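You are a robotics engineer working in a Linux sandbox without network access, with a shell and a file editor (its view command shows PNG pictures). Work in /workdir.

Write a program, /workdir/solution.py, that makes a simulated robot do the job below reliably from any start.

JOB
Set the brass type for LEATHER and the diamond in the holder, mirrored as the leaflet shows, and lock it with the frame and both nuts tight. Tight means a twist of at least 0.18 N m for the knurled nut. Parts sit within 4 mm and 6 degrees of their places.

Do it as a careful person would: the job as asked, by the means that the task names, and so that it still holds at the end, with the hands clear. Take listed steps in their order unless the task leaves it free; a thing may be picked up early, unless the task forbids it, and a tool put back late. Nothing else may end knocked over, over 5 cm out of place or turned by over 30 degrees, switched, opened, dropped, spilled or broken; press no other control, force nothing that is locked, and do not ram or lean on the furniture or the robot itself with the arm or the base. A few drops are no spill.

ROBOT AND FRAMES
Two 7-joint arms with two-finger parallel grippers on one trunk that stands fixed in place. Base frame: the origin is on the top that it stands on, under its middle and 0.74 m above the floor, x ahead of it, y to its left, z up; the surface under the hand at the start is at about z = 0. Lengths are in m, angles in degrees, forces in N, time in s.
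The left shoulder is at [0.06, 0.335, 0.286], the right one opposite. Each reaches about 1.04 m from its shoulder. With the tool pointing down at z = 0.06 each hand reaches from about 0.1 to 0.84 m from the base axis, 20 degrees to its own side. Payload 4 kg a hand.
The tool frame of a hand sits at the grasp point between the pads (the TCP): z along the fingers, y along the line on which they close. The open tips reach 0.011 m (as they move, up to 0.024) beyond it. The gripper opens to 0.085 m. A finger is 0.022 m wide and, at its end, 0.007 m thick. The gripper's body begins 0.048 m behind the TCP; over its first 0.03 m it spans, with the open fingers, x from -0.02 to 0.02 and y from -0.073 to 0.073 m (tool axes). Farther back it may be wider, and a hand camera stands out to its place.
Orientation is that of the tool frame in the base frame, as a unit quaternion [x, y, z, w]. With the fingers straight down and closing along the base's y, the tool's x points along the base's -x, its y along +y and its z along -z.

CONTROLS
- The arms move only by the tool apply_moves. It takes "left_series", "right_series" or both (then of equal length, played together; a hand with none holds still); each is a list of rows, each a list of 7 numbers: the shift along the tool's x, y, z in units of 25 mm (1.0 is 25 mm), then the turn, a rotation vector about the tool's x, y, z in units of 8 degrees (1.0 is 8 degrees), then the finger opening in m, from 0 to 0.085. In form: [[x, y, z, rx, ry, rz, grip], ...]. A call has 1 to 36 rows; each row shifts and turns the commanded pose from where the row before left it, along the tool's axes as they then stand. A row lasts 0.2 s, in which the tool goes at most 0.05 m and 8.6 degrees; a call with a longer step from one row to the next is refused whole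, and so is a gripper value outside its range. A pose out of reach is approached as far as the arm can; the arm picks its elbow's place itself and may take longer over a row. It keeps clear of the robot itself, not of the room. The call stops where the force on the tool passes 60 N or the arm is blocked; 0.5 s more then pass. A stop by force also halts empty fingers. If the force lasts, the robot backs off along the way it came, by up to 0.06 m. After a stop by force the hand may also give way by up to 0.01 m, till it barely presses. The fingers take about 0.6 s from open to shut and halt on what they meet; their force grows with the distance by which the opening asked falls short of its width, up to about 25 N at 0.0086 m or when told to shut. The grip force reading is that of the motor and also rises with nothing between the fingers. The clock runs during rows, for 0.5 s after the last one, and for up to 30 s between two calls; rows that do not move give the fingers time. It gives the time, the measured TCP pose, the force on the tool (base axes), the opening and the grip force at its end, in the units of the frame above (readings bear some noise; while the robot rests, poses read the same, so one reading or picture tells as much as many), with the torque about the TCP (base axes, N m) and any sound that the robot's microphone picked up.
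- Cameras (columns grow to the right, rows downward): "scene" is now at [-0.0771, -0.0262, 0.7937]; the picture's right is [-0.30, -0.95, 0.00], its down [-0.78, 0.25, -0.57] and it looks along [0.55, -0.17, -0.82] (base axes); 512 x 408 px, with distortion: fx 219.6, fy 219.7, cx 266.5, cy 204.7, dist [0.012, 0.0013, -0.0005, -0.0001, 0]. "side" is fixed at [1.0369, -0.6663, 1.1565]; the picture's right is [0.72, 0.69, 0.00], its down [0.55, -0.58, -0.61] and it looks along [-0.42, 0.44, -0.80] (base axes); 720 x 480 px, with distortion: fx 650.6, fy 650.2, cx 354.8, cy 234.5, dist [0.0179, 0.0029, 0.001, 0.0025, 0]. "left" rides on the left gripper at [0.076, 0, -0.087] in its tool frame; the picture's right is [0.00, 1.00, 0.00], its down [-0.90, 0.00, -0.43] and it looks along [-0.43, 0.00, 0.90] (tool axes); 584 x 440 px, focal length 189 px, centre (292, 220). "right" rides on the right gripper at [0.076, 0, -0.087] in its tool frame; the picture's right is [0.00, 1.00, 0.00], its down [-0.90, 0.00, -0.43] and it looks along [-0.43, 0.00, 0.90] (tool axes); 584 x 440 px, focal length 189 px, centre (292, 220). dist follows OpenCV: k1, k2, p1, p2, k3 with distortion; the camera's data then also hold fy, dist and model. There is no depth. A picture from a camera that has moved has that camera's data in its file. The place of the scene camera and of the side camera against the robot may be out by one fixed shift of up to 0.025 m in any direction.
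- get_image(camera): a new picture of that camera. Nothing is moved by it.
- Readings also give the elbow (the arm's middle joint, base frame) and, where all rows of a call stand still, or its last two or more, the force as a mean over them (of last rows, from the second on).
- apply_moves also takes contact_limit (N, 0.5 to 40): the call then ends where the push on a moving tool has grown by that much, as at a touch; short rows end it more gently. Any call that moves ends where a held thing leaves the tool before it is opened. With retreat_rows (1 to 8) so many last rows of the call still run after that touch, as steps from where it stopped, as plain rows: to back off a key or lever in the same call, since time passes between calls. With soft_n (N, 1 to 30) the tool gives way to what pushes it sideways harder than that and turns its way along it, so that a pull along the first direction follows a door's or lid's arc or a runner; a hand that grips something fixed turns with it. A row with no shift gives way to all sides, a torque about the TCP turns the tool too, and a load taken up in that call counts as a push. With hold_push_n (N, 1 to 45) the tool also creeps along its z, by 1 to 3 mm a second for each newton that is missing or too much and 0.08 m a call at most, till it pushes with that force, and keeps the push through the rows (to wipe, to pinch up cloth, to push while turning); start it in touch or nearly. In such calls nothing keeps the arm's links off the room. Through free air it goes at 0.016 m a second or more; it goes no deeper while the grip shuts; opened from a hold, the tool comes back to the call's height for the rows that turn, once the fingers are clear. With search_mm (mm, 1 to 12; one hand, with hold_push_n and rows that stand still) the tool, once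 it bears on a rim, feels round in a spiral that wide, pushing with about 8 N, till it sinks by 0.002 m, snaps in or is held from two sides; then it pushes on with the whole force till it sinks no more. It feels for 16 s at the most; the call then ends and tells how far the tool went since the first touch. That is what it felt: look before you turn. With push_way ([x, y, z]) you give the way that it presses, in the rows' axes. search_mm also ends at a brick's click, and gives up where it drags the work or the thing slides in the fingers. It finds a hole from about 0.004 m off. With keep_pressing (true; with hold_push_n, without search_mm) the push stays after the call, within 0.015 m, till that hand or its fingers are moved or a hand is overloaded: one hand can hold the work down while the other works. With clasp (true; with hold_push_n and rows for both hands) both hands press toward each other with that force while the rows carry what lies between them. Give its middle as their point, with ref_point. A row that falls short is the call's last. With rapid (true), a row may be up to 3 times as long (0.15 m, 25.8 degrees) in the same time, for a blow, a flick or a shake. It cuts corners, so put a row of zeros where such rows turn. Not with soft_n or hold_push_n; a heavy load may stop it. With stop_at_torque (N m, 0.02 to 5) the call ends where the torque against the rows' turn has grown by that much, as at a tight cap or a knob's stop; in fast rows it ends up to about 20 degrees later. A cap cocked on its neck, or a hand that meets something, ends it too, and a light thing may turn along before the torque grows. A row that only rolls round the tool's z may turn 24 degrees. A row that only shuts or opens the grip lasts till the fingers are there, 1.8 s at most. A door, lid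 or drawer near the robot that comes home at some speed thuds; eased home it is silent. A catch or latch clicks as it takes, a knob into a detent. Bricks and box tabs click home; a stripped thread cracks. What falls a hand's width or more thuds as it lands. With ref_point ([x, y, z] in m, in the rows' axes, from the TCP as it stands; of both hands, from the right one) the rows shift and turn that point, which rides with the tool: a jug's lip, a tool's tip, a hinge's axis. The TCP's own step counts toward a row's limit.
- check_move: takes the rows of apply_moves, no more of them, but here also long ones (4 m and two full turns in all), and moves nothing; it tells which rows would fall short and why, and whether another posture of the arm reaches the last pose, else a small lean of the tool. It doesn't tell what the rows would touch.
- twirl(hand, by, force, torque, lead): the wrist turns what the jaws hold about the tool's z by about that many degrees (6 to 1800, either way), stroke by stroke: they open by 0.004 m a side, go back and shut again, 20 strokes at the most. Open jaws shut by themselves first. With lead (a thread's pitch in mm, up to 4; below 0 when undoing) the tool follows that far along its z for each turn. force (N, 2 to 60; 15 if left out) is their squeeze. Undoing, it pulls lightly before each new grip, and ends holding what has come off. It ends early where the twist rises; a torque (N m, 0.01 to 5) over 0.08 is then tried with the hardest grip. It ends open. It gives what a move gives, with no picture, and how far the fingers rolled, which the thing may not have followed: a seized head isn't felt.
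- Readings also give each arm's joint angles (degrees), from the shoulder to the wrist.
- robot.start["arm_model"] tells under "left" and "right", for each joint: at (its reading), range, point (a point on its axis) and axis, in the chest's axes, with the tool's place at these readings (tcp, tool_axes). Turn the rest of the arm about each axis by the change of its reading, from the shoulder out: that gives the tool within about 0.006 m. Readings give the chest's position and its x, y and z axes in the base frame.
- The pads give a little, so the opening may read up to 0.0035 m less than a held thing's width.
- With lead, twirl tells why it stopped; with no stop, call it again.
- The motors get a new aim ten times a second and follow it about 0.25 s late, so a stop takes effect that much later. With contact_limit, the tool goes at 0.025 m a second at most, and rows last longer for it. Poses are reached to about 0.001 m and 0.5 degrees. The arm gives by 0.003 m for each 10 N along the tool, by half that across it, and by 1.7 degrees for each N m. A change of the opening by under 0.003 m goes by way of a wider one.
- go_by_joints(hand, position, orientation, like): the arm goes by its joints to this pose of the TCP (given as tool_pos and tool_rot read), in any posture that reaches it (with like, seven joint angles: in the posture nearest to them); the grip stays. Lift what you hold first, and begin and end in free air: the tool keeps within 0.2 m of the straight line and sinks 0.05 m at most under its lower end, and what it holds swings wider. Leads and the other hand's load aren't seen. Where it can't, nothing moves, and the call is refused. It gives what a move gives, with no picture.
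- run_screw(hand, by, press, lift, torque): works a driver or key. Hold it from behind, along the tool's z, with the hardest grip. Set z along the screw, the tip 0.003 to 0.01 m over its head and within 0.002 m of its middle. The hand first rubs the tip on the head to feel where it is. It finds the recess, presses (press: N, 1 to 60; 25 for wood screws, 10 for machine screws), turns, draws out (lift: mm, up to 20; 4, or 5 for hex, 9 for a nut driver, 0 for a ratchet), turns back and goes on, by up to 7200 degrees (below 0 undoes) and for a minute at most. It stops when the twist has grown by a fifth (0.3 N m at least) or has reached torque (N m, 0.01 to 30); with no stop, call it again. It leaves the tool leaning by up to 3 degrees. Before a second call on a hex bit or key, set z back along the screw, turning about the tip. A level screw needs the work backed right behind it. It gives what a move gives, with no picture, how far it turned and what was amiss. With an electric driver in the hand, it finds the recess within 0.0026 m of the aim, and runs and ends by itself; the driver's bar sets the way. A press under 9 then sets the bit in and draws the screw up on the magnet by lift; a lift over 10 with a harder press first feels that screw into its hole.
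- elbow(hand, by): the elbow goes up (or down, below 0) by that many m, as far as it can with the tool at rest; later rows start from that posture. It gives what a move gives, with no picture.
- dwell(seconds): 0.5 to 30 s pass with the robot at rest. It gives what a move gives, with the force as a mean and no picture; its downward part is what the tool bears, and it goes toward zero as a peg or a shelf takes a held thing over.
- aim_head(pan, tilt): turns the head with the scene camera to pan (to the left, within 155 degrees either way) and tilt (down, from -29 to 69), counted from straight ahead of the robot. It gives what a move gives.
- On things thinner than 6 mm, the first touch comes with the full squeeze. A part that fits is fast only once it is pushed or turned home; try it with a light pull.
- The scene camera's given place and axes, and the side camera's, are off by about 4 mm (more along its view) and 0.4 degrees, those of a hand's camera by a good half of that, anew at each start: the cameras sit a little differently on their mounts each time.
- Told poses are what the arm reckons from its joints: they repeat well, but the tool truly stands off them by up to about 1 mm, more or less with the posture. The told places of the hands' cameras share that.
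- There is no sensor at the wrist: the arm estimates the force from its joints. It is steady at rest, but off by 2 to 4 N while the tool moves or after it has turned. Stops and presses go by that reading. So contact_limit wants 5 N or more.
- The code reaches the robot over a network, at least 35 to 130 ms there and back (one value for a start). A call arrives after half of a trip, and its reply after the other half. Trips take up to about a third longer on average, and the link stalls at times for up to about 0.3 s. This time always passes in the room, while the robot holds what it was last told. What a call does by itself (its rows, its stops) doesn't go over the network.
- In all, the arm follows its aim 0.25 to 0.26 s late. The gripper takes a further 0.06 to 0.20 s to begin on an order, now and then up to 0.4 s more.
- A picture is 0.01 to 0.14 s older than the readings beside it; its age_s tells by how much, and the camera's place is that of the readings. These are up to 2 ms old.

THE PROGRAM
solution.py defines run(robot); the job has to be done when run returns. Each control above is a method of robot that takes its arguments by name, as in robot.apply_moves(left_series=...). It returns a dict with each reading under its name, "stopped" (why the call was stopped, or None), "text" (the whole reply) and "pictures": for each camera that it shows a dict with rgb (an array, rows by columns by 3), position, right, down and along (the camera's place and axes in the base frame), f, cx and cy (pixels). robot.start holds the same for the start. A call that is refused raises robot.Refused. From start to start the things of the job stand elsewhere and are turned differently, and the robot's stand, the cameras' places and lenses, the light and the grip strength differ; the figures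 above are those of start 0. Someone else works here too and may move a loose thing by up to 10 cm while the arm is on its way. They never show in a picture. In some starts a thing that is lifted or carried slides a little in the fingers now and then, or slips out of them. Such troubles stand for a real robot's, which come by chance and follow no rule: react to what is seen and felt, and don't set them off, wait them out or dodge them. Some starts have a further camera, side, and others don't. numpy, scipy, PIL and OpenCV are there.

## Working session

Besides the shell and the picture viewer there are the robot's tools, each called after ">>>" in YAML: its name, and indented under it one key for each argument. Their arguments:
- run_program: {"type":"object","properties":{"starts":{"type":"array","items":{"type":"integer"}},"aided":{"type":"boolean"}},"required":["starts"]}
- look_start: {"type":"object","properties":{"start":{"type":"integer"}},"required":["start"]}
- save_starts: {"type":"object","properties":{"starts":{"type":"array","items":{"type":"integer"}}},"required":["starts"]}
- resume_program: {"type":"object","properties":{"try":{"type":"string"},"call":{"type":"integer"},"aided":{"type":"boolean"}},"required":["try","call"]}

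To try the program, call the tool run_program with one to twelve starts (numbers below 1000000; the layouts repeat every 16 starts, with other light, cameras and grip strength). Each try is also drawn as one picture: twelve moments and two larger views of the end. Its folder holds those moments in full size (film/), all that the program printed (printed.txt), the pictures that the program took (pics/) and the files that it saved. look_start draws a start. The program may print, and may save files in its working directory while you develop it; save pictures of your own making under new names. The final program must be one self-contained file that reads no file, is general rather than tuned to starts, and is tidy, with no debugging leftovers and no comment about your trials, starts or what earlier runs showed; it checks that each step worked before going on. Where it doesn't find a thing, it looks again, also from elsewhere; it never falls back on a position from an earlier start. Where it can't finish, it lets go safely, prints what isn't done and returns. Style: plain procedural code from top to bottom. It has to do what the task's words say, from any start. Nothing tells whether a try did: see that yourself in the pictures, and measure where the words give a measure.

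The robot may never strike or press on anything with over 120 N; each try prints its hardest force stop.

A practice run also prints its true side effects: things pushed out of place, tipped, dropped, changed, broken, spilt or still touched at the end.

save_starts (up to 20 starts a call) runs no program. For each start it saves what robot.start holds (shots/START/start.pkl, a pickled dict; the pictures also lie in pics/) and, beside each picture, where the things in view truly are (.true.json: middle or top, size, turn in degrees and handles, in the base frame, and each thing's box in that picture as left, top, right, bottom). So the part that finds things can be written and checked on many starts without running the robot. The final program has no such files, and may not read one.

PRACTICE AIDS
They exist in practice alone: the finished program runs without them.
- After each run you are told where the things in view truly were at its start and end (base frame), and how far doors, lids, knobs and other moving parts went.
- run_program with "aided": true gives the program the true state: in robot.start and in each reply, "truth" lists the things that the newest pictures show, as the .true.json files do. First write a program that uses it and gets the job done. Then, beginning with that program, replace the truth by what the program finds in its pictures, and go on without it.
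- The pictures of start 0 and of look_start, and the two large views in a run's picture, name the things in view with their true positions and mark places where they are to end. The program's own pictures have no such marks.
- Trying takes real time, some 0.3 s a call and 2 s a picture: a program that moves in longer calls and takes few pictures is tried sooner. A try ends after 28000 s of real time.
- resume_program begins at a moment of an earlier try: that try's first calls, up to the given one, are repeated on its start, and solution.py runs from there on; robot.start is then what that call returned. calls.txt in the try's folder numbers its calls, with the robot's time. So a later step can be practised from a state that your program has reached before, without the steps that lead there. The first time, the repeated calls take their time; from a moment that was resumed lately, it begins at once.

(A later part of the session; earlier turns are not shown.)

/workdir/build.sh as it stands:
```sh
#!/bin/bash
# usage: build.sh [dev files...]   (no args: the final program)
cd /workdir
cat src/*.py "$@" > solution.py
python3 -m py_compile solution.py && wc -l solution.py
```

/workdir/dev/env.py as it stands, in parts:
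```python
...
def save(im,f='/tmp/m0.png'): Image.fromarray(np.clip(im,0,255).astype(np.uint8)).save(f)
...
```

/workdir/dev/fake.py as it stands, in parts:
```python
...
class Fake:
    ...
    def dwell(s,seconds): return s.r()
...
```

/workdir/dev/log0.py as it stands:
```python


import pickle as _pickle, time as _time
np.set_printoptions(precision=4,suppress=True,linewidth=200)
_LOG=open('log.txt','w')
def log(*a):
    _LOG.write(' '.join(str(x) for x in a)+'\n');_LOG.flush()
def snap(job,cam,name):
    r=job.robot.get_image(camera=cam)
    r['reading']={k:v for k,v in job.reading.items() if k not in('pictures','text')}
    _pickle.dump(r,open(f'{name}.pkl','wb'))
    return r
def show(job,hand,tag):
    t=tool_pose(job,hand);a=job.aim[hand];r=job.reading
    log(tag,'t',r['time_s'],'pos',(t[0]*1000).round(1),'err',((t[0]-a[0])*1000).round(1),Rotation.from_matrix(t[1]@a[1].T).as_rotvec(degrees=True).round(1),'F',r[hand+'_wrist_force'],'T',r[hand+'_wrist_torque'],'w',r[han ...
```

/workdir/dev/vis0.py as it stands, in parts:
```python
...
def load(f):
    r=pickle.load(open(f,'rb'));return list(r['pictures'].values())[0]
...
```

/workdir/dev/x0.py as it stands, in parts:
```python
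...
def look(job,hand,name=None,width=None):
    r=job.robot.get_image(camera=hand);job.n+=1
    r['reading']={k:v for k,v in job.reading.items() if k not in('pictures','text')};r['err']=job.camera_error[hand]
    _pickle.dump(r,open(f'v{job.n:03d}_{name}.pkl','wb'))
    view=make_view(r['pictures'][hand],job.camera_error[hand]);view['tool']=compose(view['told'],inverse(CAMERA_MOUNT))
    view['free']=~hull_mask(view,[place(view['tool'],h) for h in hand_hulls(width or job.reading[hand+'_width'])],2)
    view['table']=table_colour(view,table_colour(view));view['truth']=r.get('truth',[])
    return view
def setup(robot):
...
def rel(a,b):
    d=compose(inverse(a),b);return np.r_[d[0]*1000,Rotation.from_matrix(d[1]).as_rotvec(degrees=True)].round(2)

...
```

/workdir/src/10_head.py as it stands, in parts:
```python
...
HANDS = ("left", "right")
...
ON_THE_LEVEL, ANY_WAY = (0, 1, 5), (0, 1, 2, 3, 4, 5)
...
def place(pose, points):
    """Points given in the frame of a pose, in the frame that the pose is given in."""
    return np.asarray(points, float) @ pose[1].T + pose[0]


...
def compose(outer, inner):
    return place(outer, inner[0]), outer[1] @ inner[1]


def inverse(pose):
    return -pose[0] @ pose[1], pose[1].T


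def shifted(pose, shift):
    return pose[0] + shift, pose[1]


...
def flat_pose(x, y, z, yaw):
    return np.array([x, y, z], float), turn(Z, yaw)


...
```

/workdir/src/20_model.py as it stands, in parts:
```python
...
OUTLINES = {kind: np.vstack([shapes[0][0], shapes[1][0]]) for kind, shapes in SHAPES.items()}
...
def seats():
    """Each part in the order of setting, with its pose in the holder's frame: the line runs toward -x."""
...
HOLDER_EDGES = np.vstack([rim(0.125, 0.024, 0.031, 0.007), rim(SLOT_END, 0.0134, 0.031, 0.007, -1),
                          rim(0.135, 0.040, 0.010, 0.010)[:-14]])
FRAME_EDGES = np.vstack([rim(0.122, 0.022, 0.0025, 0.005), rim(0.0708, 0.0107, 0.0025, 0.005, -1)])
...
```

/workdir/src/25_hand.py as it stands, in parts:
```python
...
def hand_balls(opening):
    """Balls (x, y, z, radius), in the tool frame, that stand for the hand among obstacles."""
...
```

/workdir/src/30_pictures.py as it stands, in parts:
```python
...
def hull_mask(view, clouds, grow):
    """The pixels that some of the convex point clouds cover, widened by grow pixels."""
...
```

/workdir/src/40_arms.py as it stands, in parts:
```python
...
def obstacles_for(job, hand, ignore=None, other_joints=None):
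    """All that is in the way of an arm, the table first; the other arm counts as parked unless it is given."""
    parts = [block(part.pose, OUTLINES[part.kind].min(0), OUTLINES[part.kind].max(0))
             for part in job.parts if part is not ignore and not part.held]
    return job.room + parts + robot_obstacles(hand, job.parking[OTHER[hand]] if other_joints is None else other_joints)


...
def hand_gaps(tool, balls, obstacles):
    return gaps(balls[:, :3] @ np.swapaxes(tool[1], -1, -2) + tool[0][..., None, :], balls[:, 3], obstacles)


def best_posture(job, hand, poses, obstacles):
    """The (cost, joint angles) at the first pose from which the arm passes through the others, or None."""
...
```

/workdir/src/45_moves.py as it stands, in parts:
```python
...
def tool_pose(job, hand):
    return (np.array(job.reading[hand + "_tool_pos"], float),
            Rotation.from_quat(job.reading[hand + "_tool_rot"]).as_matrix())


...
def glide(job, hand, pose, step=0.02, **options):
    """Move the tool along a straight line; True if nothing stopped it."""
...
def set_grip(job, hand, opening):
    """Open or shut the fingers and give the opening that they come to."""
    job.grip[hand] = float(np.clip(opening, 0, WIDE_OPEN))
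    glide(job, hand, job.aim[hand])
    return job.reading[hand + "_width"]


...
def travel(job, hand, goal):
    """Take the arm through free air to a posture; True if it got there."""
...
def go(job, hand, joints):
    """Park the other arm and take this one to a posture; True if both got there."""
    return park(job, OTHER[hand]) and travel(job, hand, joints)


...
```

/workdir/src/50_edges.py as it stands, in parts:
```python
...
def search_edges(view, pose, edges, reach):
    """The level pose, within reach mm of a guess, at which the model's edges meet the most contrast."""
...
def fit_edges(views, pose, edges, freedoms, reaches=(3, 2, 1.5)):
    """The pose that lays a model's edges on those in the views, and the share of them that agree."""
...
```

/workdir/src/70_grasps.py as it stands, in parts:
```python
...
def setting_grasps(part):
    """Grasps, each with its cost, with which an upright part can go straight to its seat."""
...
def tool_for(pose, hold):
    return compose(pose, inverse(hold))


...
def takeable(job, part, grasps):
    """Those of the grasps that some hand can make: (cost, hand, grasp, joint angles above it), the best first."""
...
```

View /tmp/m0.png

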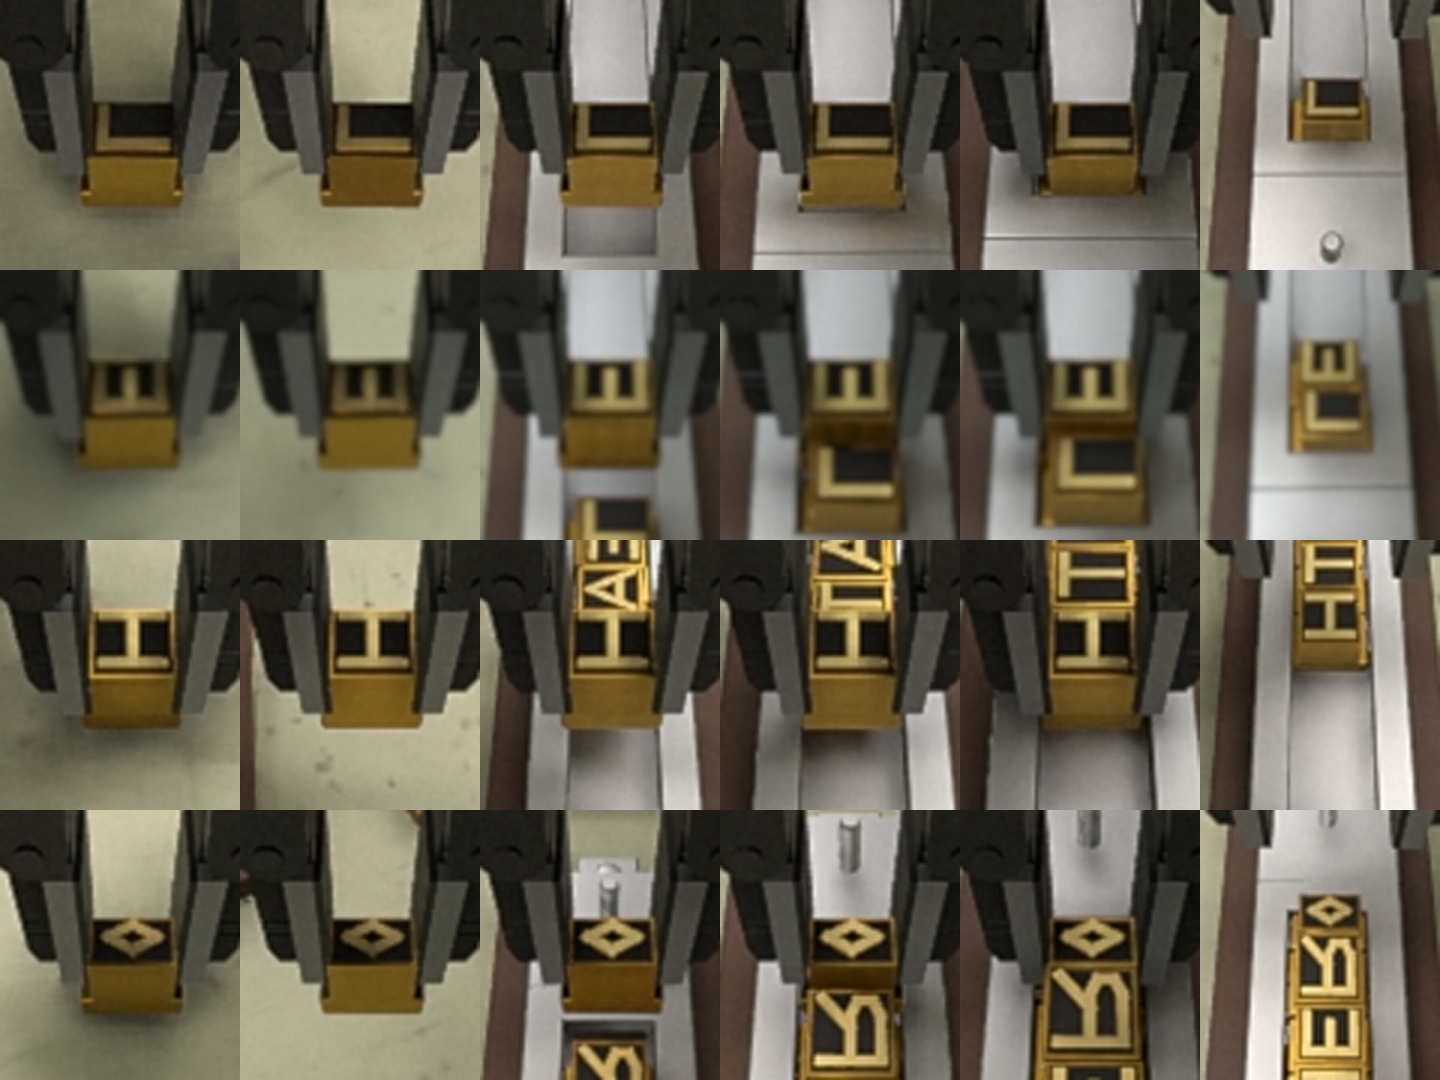

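```bash
cd /workdir
cat > dev/e7.py <<'E'
def resume(robot,frame=False):
    job=setup(robot);job.parts=[];job.n=100
    job.camera_error={'left':np.array([1.739,-0.219,-1.026,0.079,0.150,0.217]),'right':np.array([1.823,0.634,-1.678,-0.035,0.39,-0.191])};job.holder=flat_pose(0.5003,-0.0421,0,0.03)
    for k,s in seats()[:9 if frame else 8]: job.parts.append(SimpleNamespace(kind=k,pose=compose(job.holder,s),held=False,set=True,floor=0))
    for k,p,f in [('nut',(.665,.058,.0115,0),0),('nut',(.903,.013,.0205,0),.009),('N',(.174,-.074,.021,0),.009)]+([] if frame else [('frame',(.806,-.092,.0235,98),.009)]): job.parts.append(SimpleNamespace(kind=k,pose=flat_pose(*p),held=False,set=False,floor=f))
    for h in HANDS: job.grip[h]=min(job.reading[h+'_width'],0.085)
    return job
def run(robot):
    job=resume(robot);part=job.parts[-1]
    ch=takeable(job,part,setting_grasps(part));log([(round(c[0],1),c[1],rel(flat_pose(0,0,0,0),inverse(c[2].hold))) for c in ch])
    cost,H,g,q=ch[0]
    go(job,H,q);set_grip(job,H,g.opening)
    v=look(job,H,'f_hover');old=part.pose;p=search_edges(v,old,FRAME_EDGES,6);p,share=fit_edges([v],p,FRAME_EDGES,ON_THE_LEVEL);log('frame',rel(old,p),share,rel(p,fit_edges([v],p,FRAME_EDGES,ANY_WAY)[0]))
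    part.pose=p;T=tool_for(p,g.hold);glide(job,H,shifted(T,0.02*Z));glide(job,H,T,step=0.005,contact_limit=8);show(job,H,'at')
    v=look(job,H,'f_at');p2,share=fit_edges([v],p,FRAME_EDGES,ON_THE_LEVEL);log('frame at',rel(p,p2),share)
    set_grip(job,H,0);show(job,H,'shut');part.held=True
    def inhand(name,hold):
        v=look(job,H,name);p,share=fit_edges([v],compose(v['tool'],hold),FRAME_EDGES,ANY_WAY,(6,4,3,2,1.5));h=compose(inverse(v['tool']),p);log(name,rel(g.hold,h),share,[(t['centre'],t['yaw'],t['tilt']) for t in v['truth'] if 'locking' in t['name']],p[0]);return v,h
    v,h=inhand('f_shut',g.hold)
    glide(job,H,shifted(T,0.06*Z),step=0.01);show(job,H,'lift');v,h=inhand('f_lift',h)
    job.load[H]=np.c_[place(h,np.outer(np.linspace(-.105,.105,9),X)),[0.026]*9]
    opts=[]
    for flip in (0,180):
        seat=flat_pose(0,0,0.0335,flip);T=tool_for(compose(job.holder,seat),h);b=best_posture(job,H,[shifted(T,0.07*Z),T],obstacles_for(job,H));log(flip,b,hand_gaps(T,hand_balls(.044),obstacles_for(job,H)))
        if b: opts.append((b[0],b[1],seat))
    _,q,seat=min(opts,key=lambda o:o[0]);log(travel(job,H,q));v,h=inhand('f_high',h)
    T=tool_for(compose(job.holder,seat),h)
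    glide(job,H,shifted(T,0.05*Z-0.065*job.holder[1][:,1]));v,h=inhand('f_aside',h)
    v['free']&=~hull_mask(v,[place(compose(v['tool'],h),OUTLINES['frame'])]+[place(p.pose,OUTLINES[p.kind]) for p in job.parts if p.set],2)
    hs,share=fit_edges([v],job.holder,HOLDER_EDGES,ON_THE_LEVEL);log('holder',rel(job.holder,hs),share)
    T=tool_for(compose(hs,seat),h);glide(job,H,shifted(T,0.05*Z));glide(job,H,shifted(T,0.022*Z),step=0.01);v,h=inhand('f_over',h)
    v['free']&=~hull_mask(v,[place(compose(v['tool'],h),OUTLINES['frame'])],2)
    hs2,share=fit_edges([v],hs,HOLDER_EDGES,ON_THE_LEVEL);log('holder over',rel(hs,hs2),share)
    T=tool_for(compose(hs,seat),h)
    glide(job,H,shifted(T,0.021*Z),step=0.01);show(job,H,'over')
    glide(job,H,shifted(T,-0.002*Z),step=0.002,contact_limit=7);show(job,H,'down');log('depth',(tool_pose(job,H)[0]-T[0])*1000)
    v,h=inhand('f_in',h)
    if tool_pose(job,H)[0][2]-T[0][2]<0.006:
        set_grip(job,H,0.056);glide(job,H,shifted(T,0.07*Z));v=look(job,H,'f_after');log([(t['centre'],t['yaw'],t['tilt']) for t in v['truth'] if 'locking' in t['name']])
    job.reading=robot.dwell(seconds=0.5)
E
./build.sh dev/log0.py dev/x0.py dev/e7.py
```

```text
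1006 solution.py
```

>>> resume_program:
  try: "010_start0"
  call: 211
  aided: true

```text
start 0: the program ran to its end; ended at 309 s after 24 calls; force stops 0; side effects: ty frame is still touched; picture: runs/011_start0/film.png
truly, at the start (base frame, m): letter l type middle [0.457, 0.032, 0.012], turned -116.0 degrees; letter e type middle [0.267, -0.296, 0.012], turned -114.0 degrees; letter a type middle [0.164, 0.033, 0.021], turned -6.0 degrees; letter t type middle [0.472, -0.179, 0.012], turned 156.0 degrees; letter h type middle [0.49, -0.122, 0.012], turned -7.0 degrees; letter e type middle [0.228, 0.167, 0.012], turned -50.0 degrees; letter r type middle [0.316, -0.138, 0.012], turned -178.0 degrees; diamond type middle [0.389, 0.099, 0.012], turned 61.0 degrees; locking frame middle [0.806, -0.092, 0.024], turned 98.0 degrees; knurled nut middle [0.665, 0.058, 0.012], turned 111.0 degrees; knurled nut middle [0.903, 0.013, 0.021], turned 6.0 degrees; leaflet middle [0.618, 0.264, 0.133], turned -7.0 degrees; type board middle [0.2, -0.012, 0.005], turned 0.0 degrees; letter n type middle [0.174, -0.074, 0.021], turned -2.0 degrees
truly, at the end (base frame, m): letter l type middle [0.562, -0.042, 0.036], turned 0.0 degrees; letter e type middle [0.547, -0.043, 0.036], turned 0.0 degrees; letter a type middle [0.529, -0.042, 0.036], turned 0.0 degrees; letter t type middle [0.509, -0.042, 0.036], turned 0.0 degrees; letter h type middle [0.491, -0.042, 0.036], turned 0.0 degrees; letter e type middle [0.474, -0.042, 0.036], turned 0.0 degrees; letter r type middle [0.455, -0.042, 0.036], turned 0.0 degrees; diamond type middle [0.437, -0.042, 0.036], turned 0.0 degrees; locking frame middle [0.506, -0.037, 0.052], turned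 178.0 degrees; knurled nut middle [0.665, 0.058, 0.012], turned 111.0 degrees; knurled nut middle [0.903, 0.013, 0.021], turned 6.0 degrees; type board middle [0.2, -0.012, 0.005], turned 0.0 degrees; leaflet middle [0.618, 0.264, 0.133], turned -7.0 degrees; letter n type middle [0.174, -0.074, 0.021], turned -2.0 degrees; frame rest middle [0.846, -0.086, 0.011], turned 8.0 degrees; letter f type middle [0.122, -0.012, 0.021], turned 5.0 degrees
```

```bash
cd /workdir; cat > dev/lg.sh <<'E'
#!/bin/bash
sed 's/  */ /g; s/np.float64//g; s/array//g; s/\([0-9]\.[0-9][0-9][0-9][0-9]\)[0-9]*/\1/g; s/stop stopped in row.*/STOP/' "$1" | cut -c1-${2:-230}
E
chmod +x dev/lg.sh; dev/lg.sh runs/011_start0/log.txt; cd dev; cat > mm.py <<'E'
import sys,glob,pickle
from PIL import Image
d=sys.argv[1];fs=[sorted(glob.glob(f'/workdir/runs/{d}/v*{n}*.pkl'))[0] for n in sys.argv[2:]];n=3 if len(fs)>4 else 2
W=Image.new('RGB',(500*n,380*((len(fs)+n-1)//n)))
for i,f in enumerate(fs): W.paste(Image.fromarray(list(pickle.load(open(f,'rb'))['pictures'].values())[0]['rgb'][:380,42:542]).rotate(180),((i%n)*500,(i//n)*380))
W.save('/tmp/m0.png')
E
python3 mm.py 011_start0 f_hover f_shut f_lift f_aside f_over f_in
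```

```text
[((8.6), 'left', ([ 9.6 , 0.56, 16.71, -2.12, -129.94, 4.54])), ((9.0), 'left', ([ 9.59, 1.12, 16.54, -4.23, -129.74, 9.07])), ((9.2), 'left', ([ 8.38, 1.3 , 17.63, -3.7 , -137.72, 9.63]))]
frame [ 1.58 -0.75 0. 0. 0. -0.15] 0.9545 [-2.65 0.21 0.68 -0.59 -1.87 0.25]
at t 288.6 pos [804.6 -80.6 39.9] err [-0.1 0.3 -0.3] [-0.2 -0. -0.1] F [-1.2, -0.2, -0.9] T [0.05, -0.34, 0.16] w 0.062 0.1 stop None
frame at [-0.35 -0.23 0. 0. 0. 0.02] 0.9
shut t 290.3 pos [804.5 -80.6 40.2] err [-0.2 0.3 -0. ] [-0.2 0.1 -0.2] F [-0.4, 0.4, -2.0] T [-0.15, -0.38, 0.11] w 0.044 24.5 stop None
f_shut [-1.76 -0.78 -0.5 -0.05 -0.38 0.24] 1.0 [([0.807, -0.092, 0.024], 98.0, 0)] [ 0.8084 -0.0921 0.0223]
lift t 292.4 pos [804.6 -80.8 101. ] err [-0.1 0.1 0.8] [-0.1 0.1 -0. ] F [-1.0, 1.6, -3.4] T [-0.23, -0.27, 0.06] w 0.044 25.0 stop None
f_lift [ 0.71 -0.53 -3.56 -0.18 2.22 0.53] 0.8367 [([0.807, -0.092, 0.084], 98.0, 0)] [ 0.8077 -0.09 0.0802]
0 None -0.0009
180 ((1.1727), ([ 62.4729, 41.3356, 0. , 107.8433, -96.5261, -42.7042, 48.4605])) -0.0009
True
f_high [ 5.98 -0.74 1.51 8.48 3.96 -1.12] 0.8918 [([0.503, -0.043, 0.107], 180.0, 2)] [ 0.496 -0.0427 0.1083]
f_aside [ 0.71 -0.87 -4.37 0.26 2.7 0.22] 0.8775 [([0.508, -0.108, 0.081], -178.0, 9)] [ 0.5057 -0.1072 0.076 ]
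holder [-0.46 5.98 0. 0. 0. -2.49] 0.4
f_over [ 4.55 -0.92 11.32 0.97 -3.2 -0.62] 0.56 [([0.503, -0.037, 0.06], 178.0, 3)] [ 0.4976 -0.0361 0.0712]
holder over [-0.02 -5.63 0. 0. 0. 2.54] 0.4
over t 306.4 pos [494.9 -38.7 67.2] err [ 0.4 -1.2 7.6] [-0.4 -0.8 -0. ] F [-1.1, 4.0, 8.4] T [-0.19, -0.28, -0.39] w 0.044 24.7 stop None
down t 307.9 pos [494.7 -38.4 65.6] err [0. 0. 0.] [0. 0. 0.] F [0.3, -2.0, -1.0] T [0.13, 0.24, 0.24] w 0.044 24.8 STOP
depth [ 0.2483 -0.8876 27.0307]
f_in [ 5.86 -0.5 14.96 1.17 -7.23 -0.81] 0.5918 [([0.507, -0.038, 0.052], 179.0, 0)] [ 0.4991 -0.0382 0.0636]
```

View /tmp/m0.png

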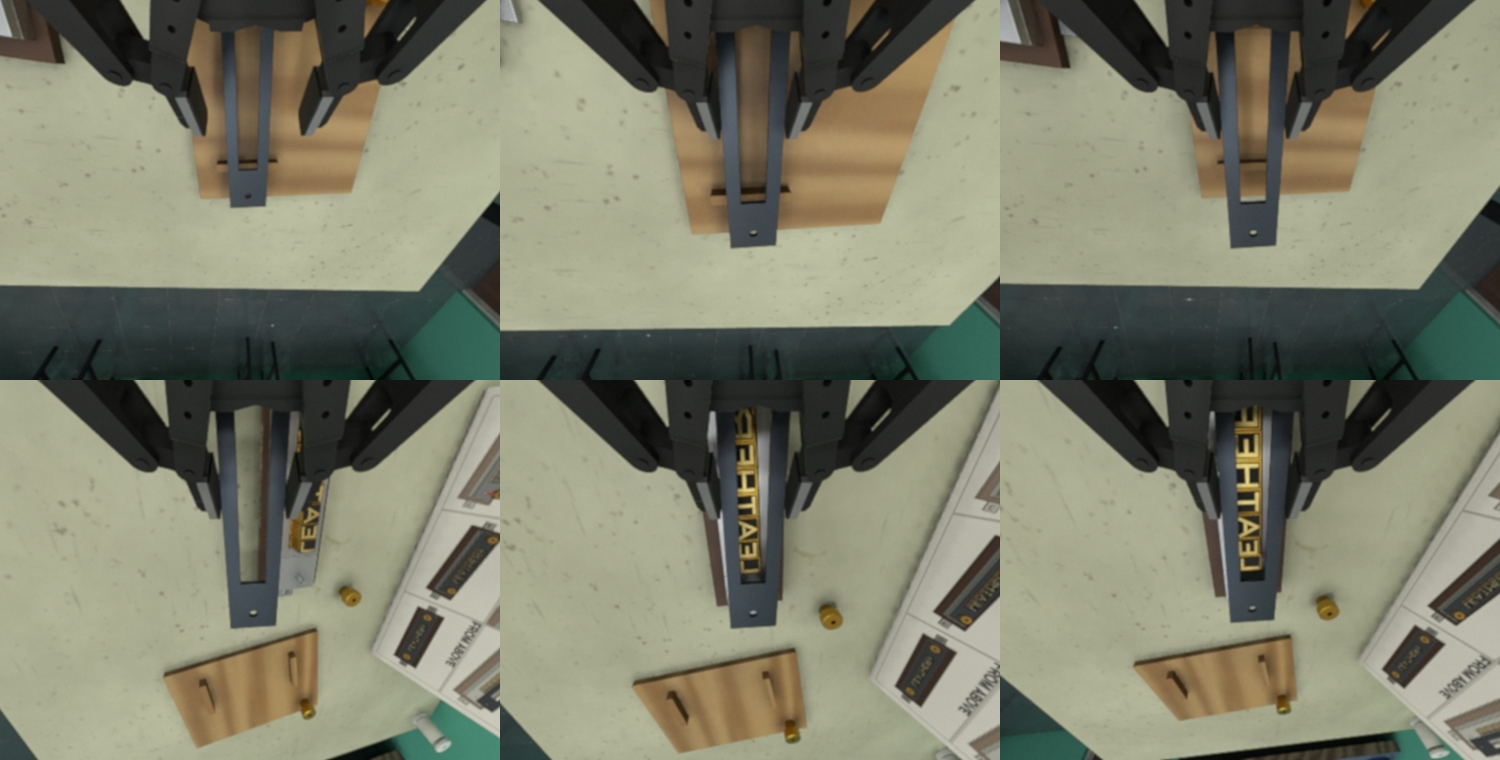

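```bash
cd /workdir; ls; wc -l src/* dev/*.py; cat build.sh
```

```text
__pycache__
build.sh
compact.py
dev
pics
runs
shots
show_truth.py
solution.py
src
start0
   80 src/10_head.py
   89 src/20_model.py
   34 src/25_hand.py
  123 src/30_pictures.py
  162 src/40_arms.py
   89 src/45_moves.py
   84 src/50_edges.py
  130 src/55_brass.py
   29 src/60_room.py
   97 src/70_grasps.py
   31 dev/col.py
   19 dev/e1.py
   23 dev/e2.py
   32 dev/e3.py
   31 dev/e4.py
   39 dev/e5.py
   40 dev/e6.py
   40 dev/e7.py
   43 dev/env.py
   23 dev/fake.py
   56 dev/kin0.py
   43 dev/lib0.py
   15 dev/log0.py
   55 dev/meas_holder.py
    6 dev/mm.py
   10 dev/mont.py
    6 dev/t1.py
   20 dev/t2.py
   13 dev/t3.py
   22 dev/t4.py
    8 dev/t5.py
    5 dev/t_fake.py
   13 dev/t_room.py
   44 dev/vis0.py
   34 dev/x0.py
 1588 total
#!/bin/bash
# usage: build.sh [dev files...]   (no args: the final program)
cd /workdir
cat src/*.py "$@" > solution.py
python3 -m py_compile solution.py && wc -l solution.py
```

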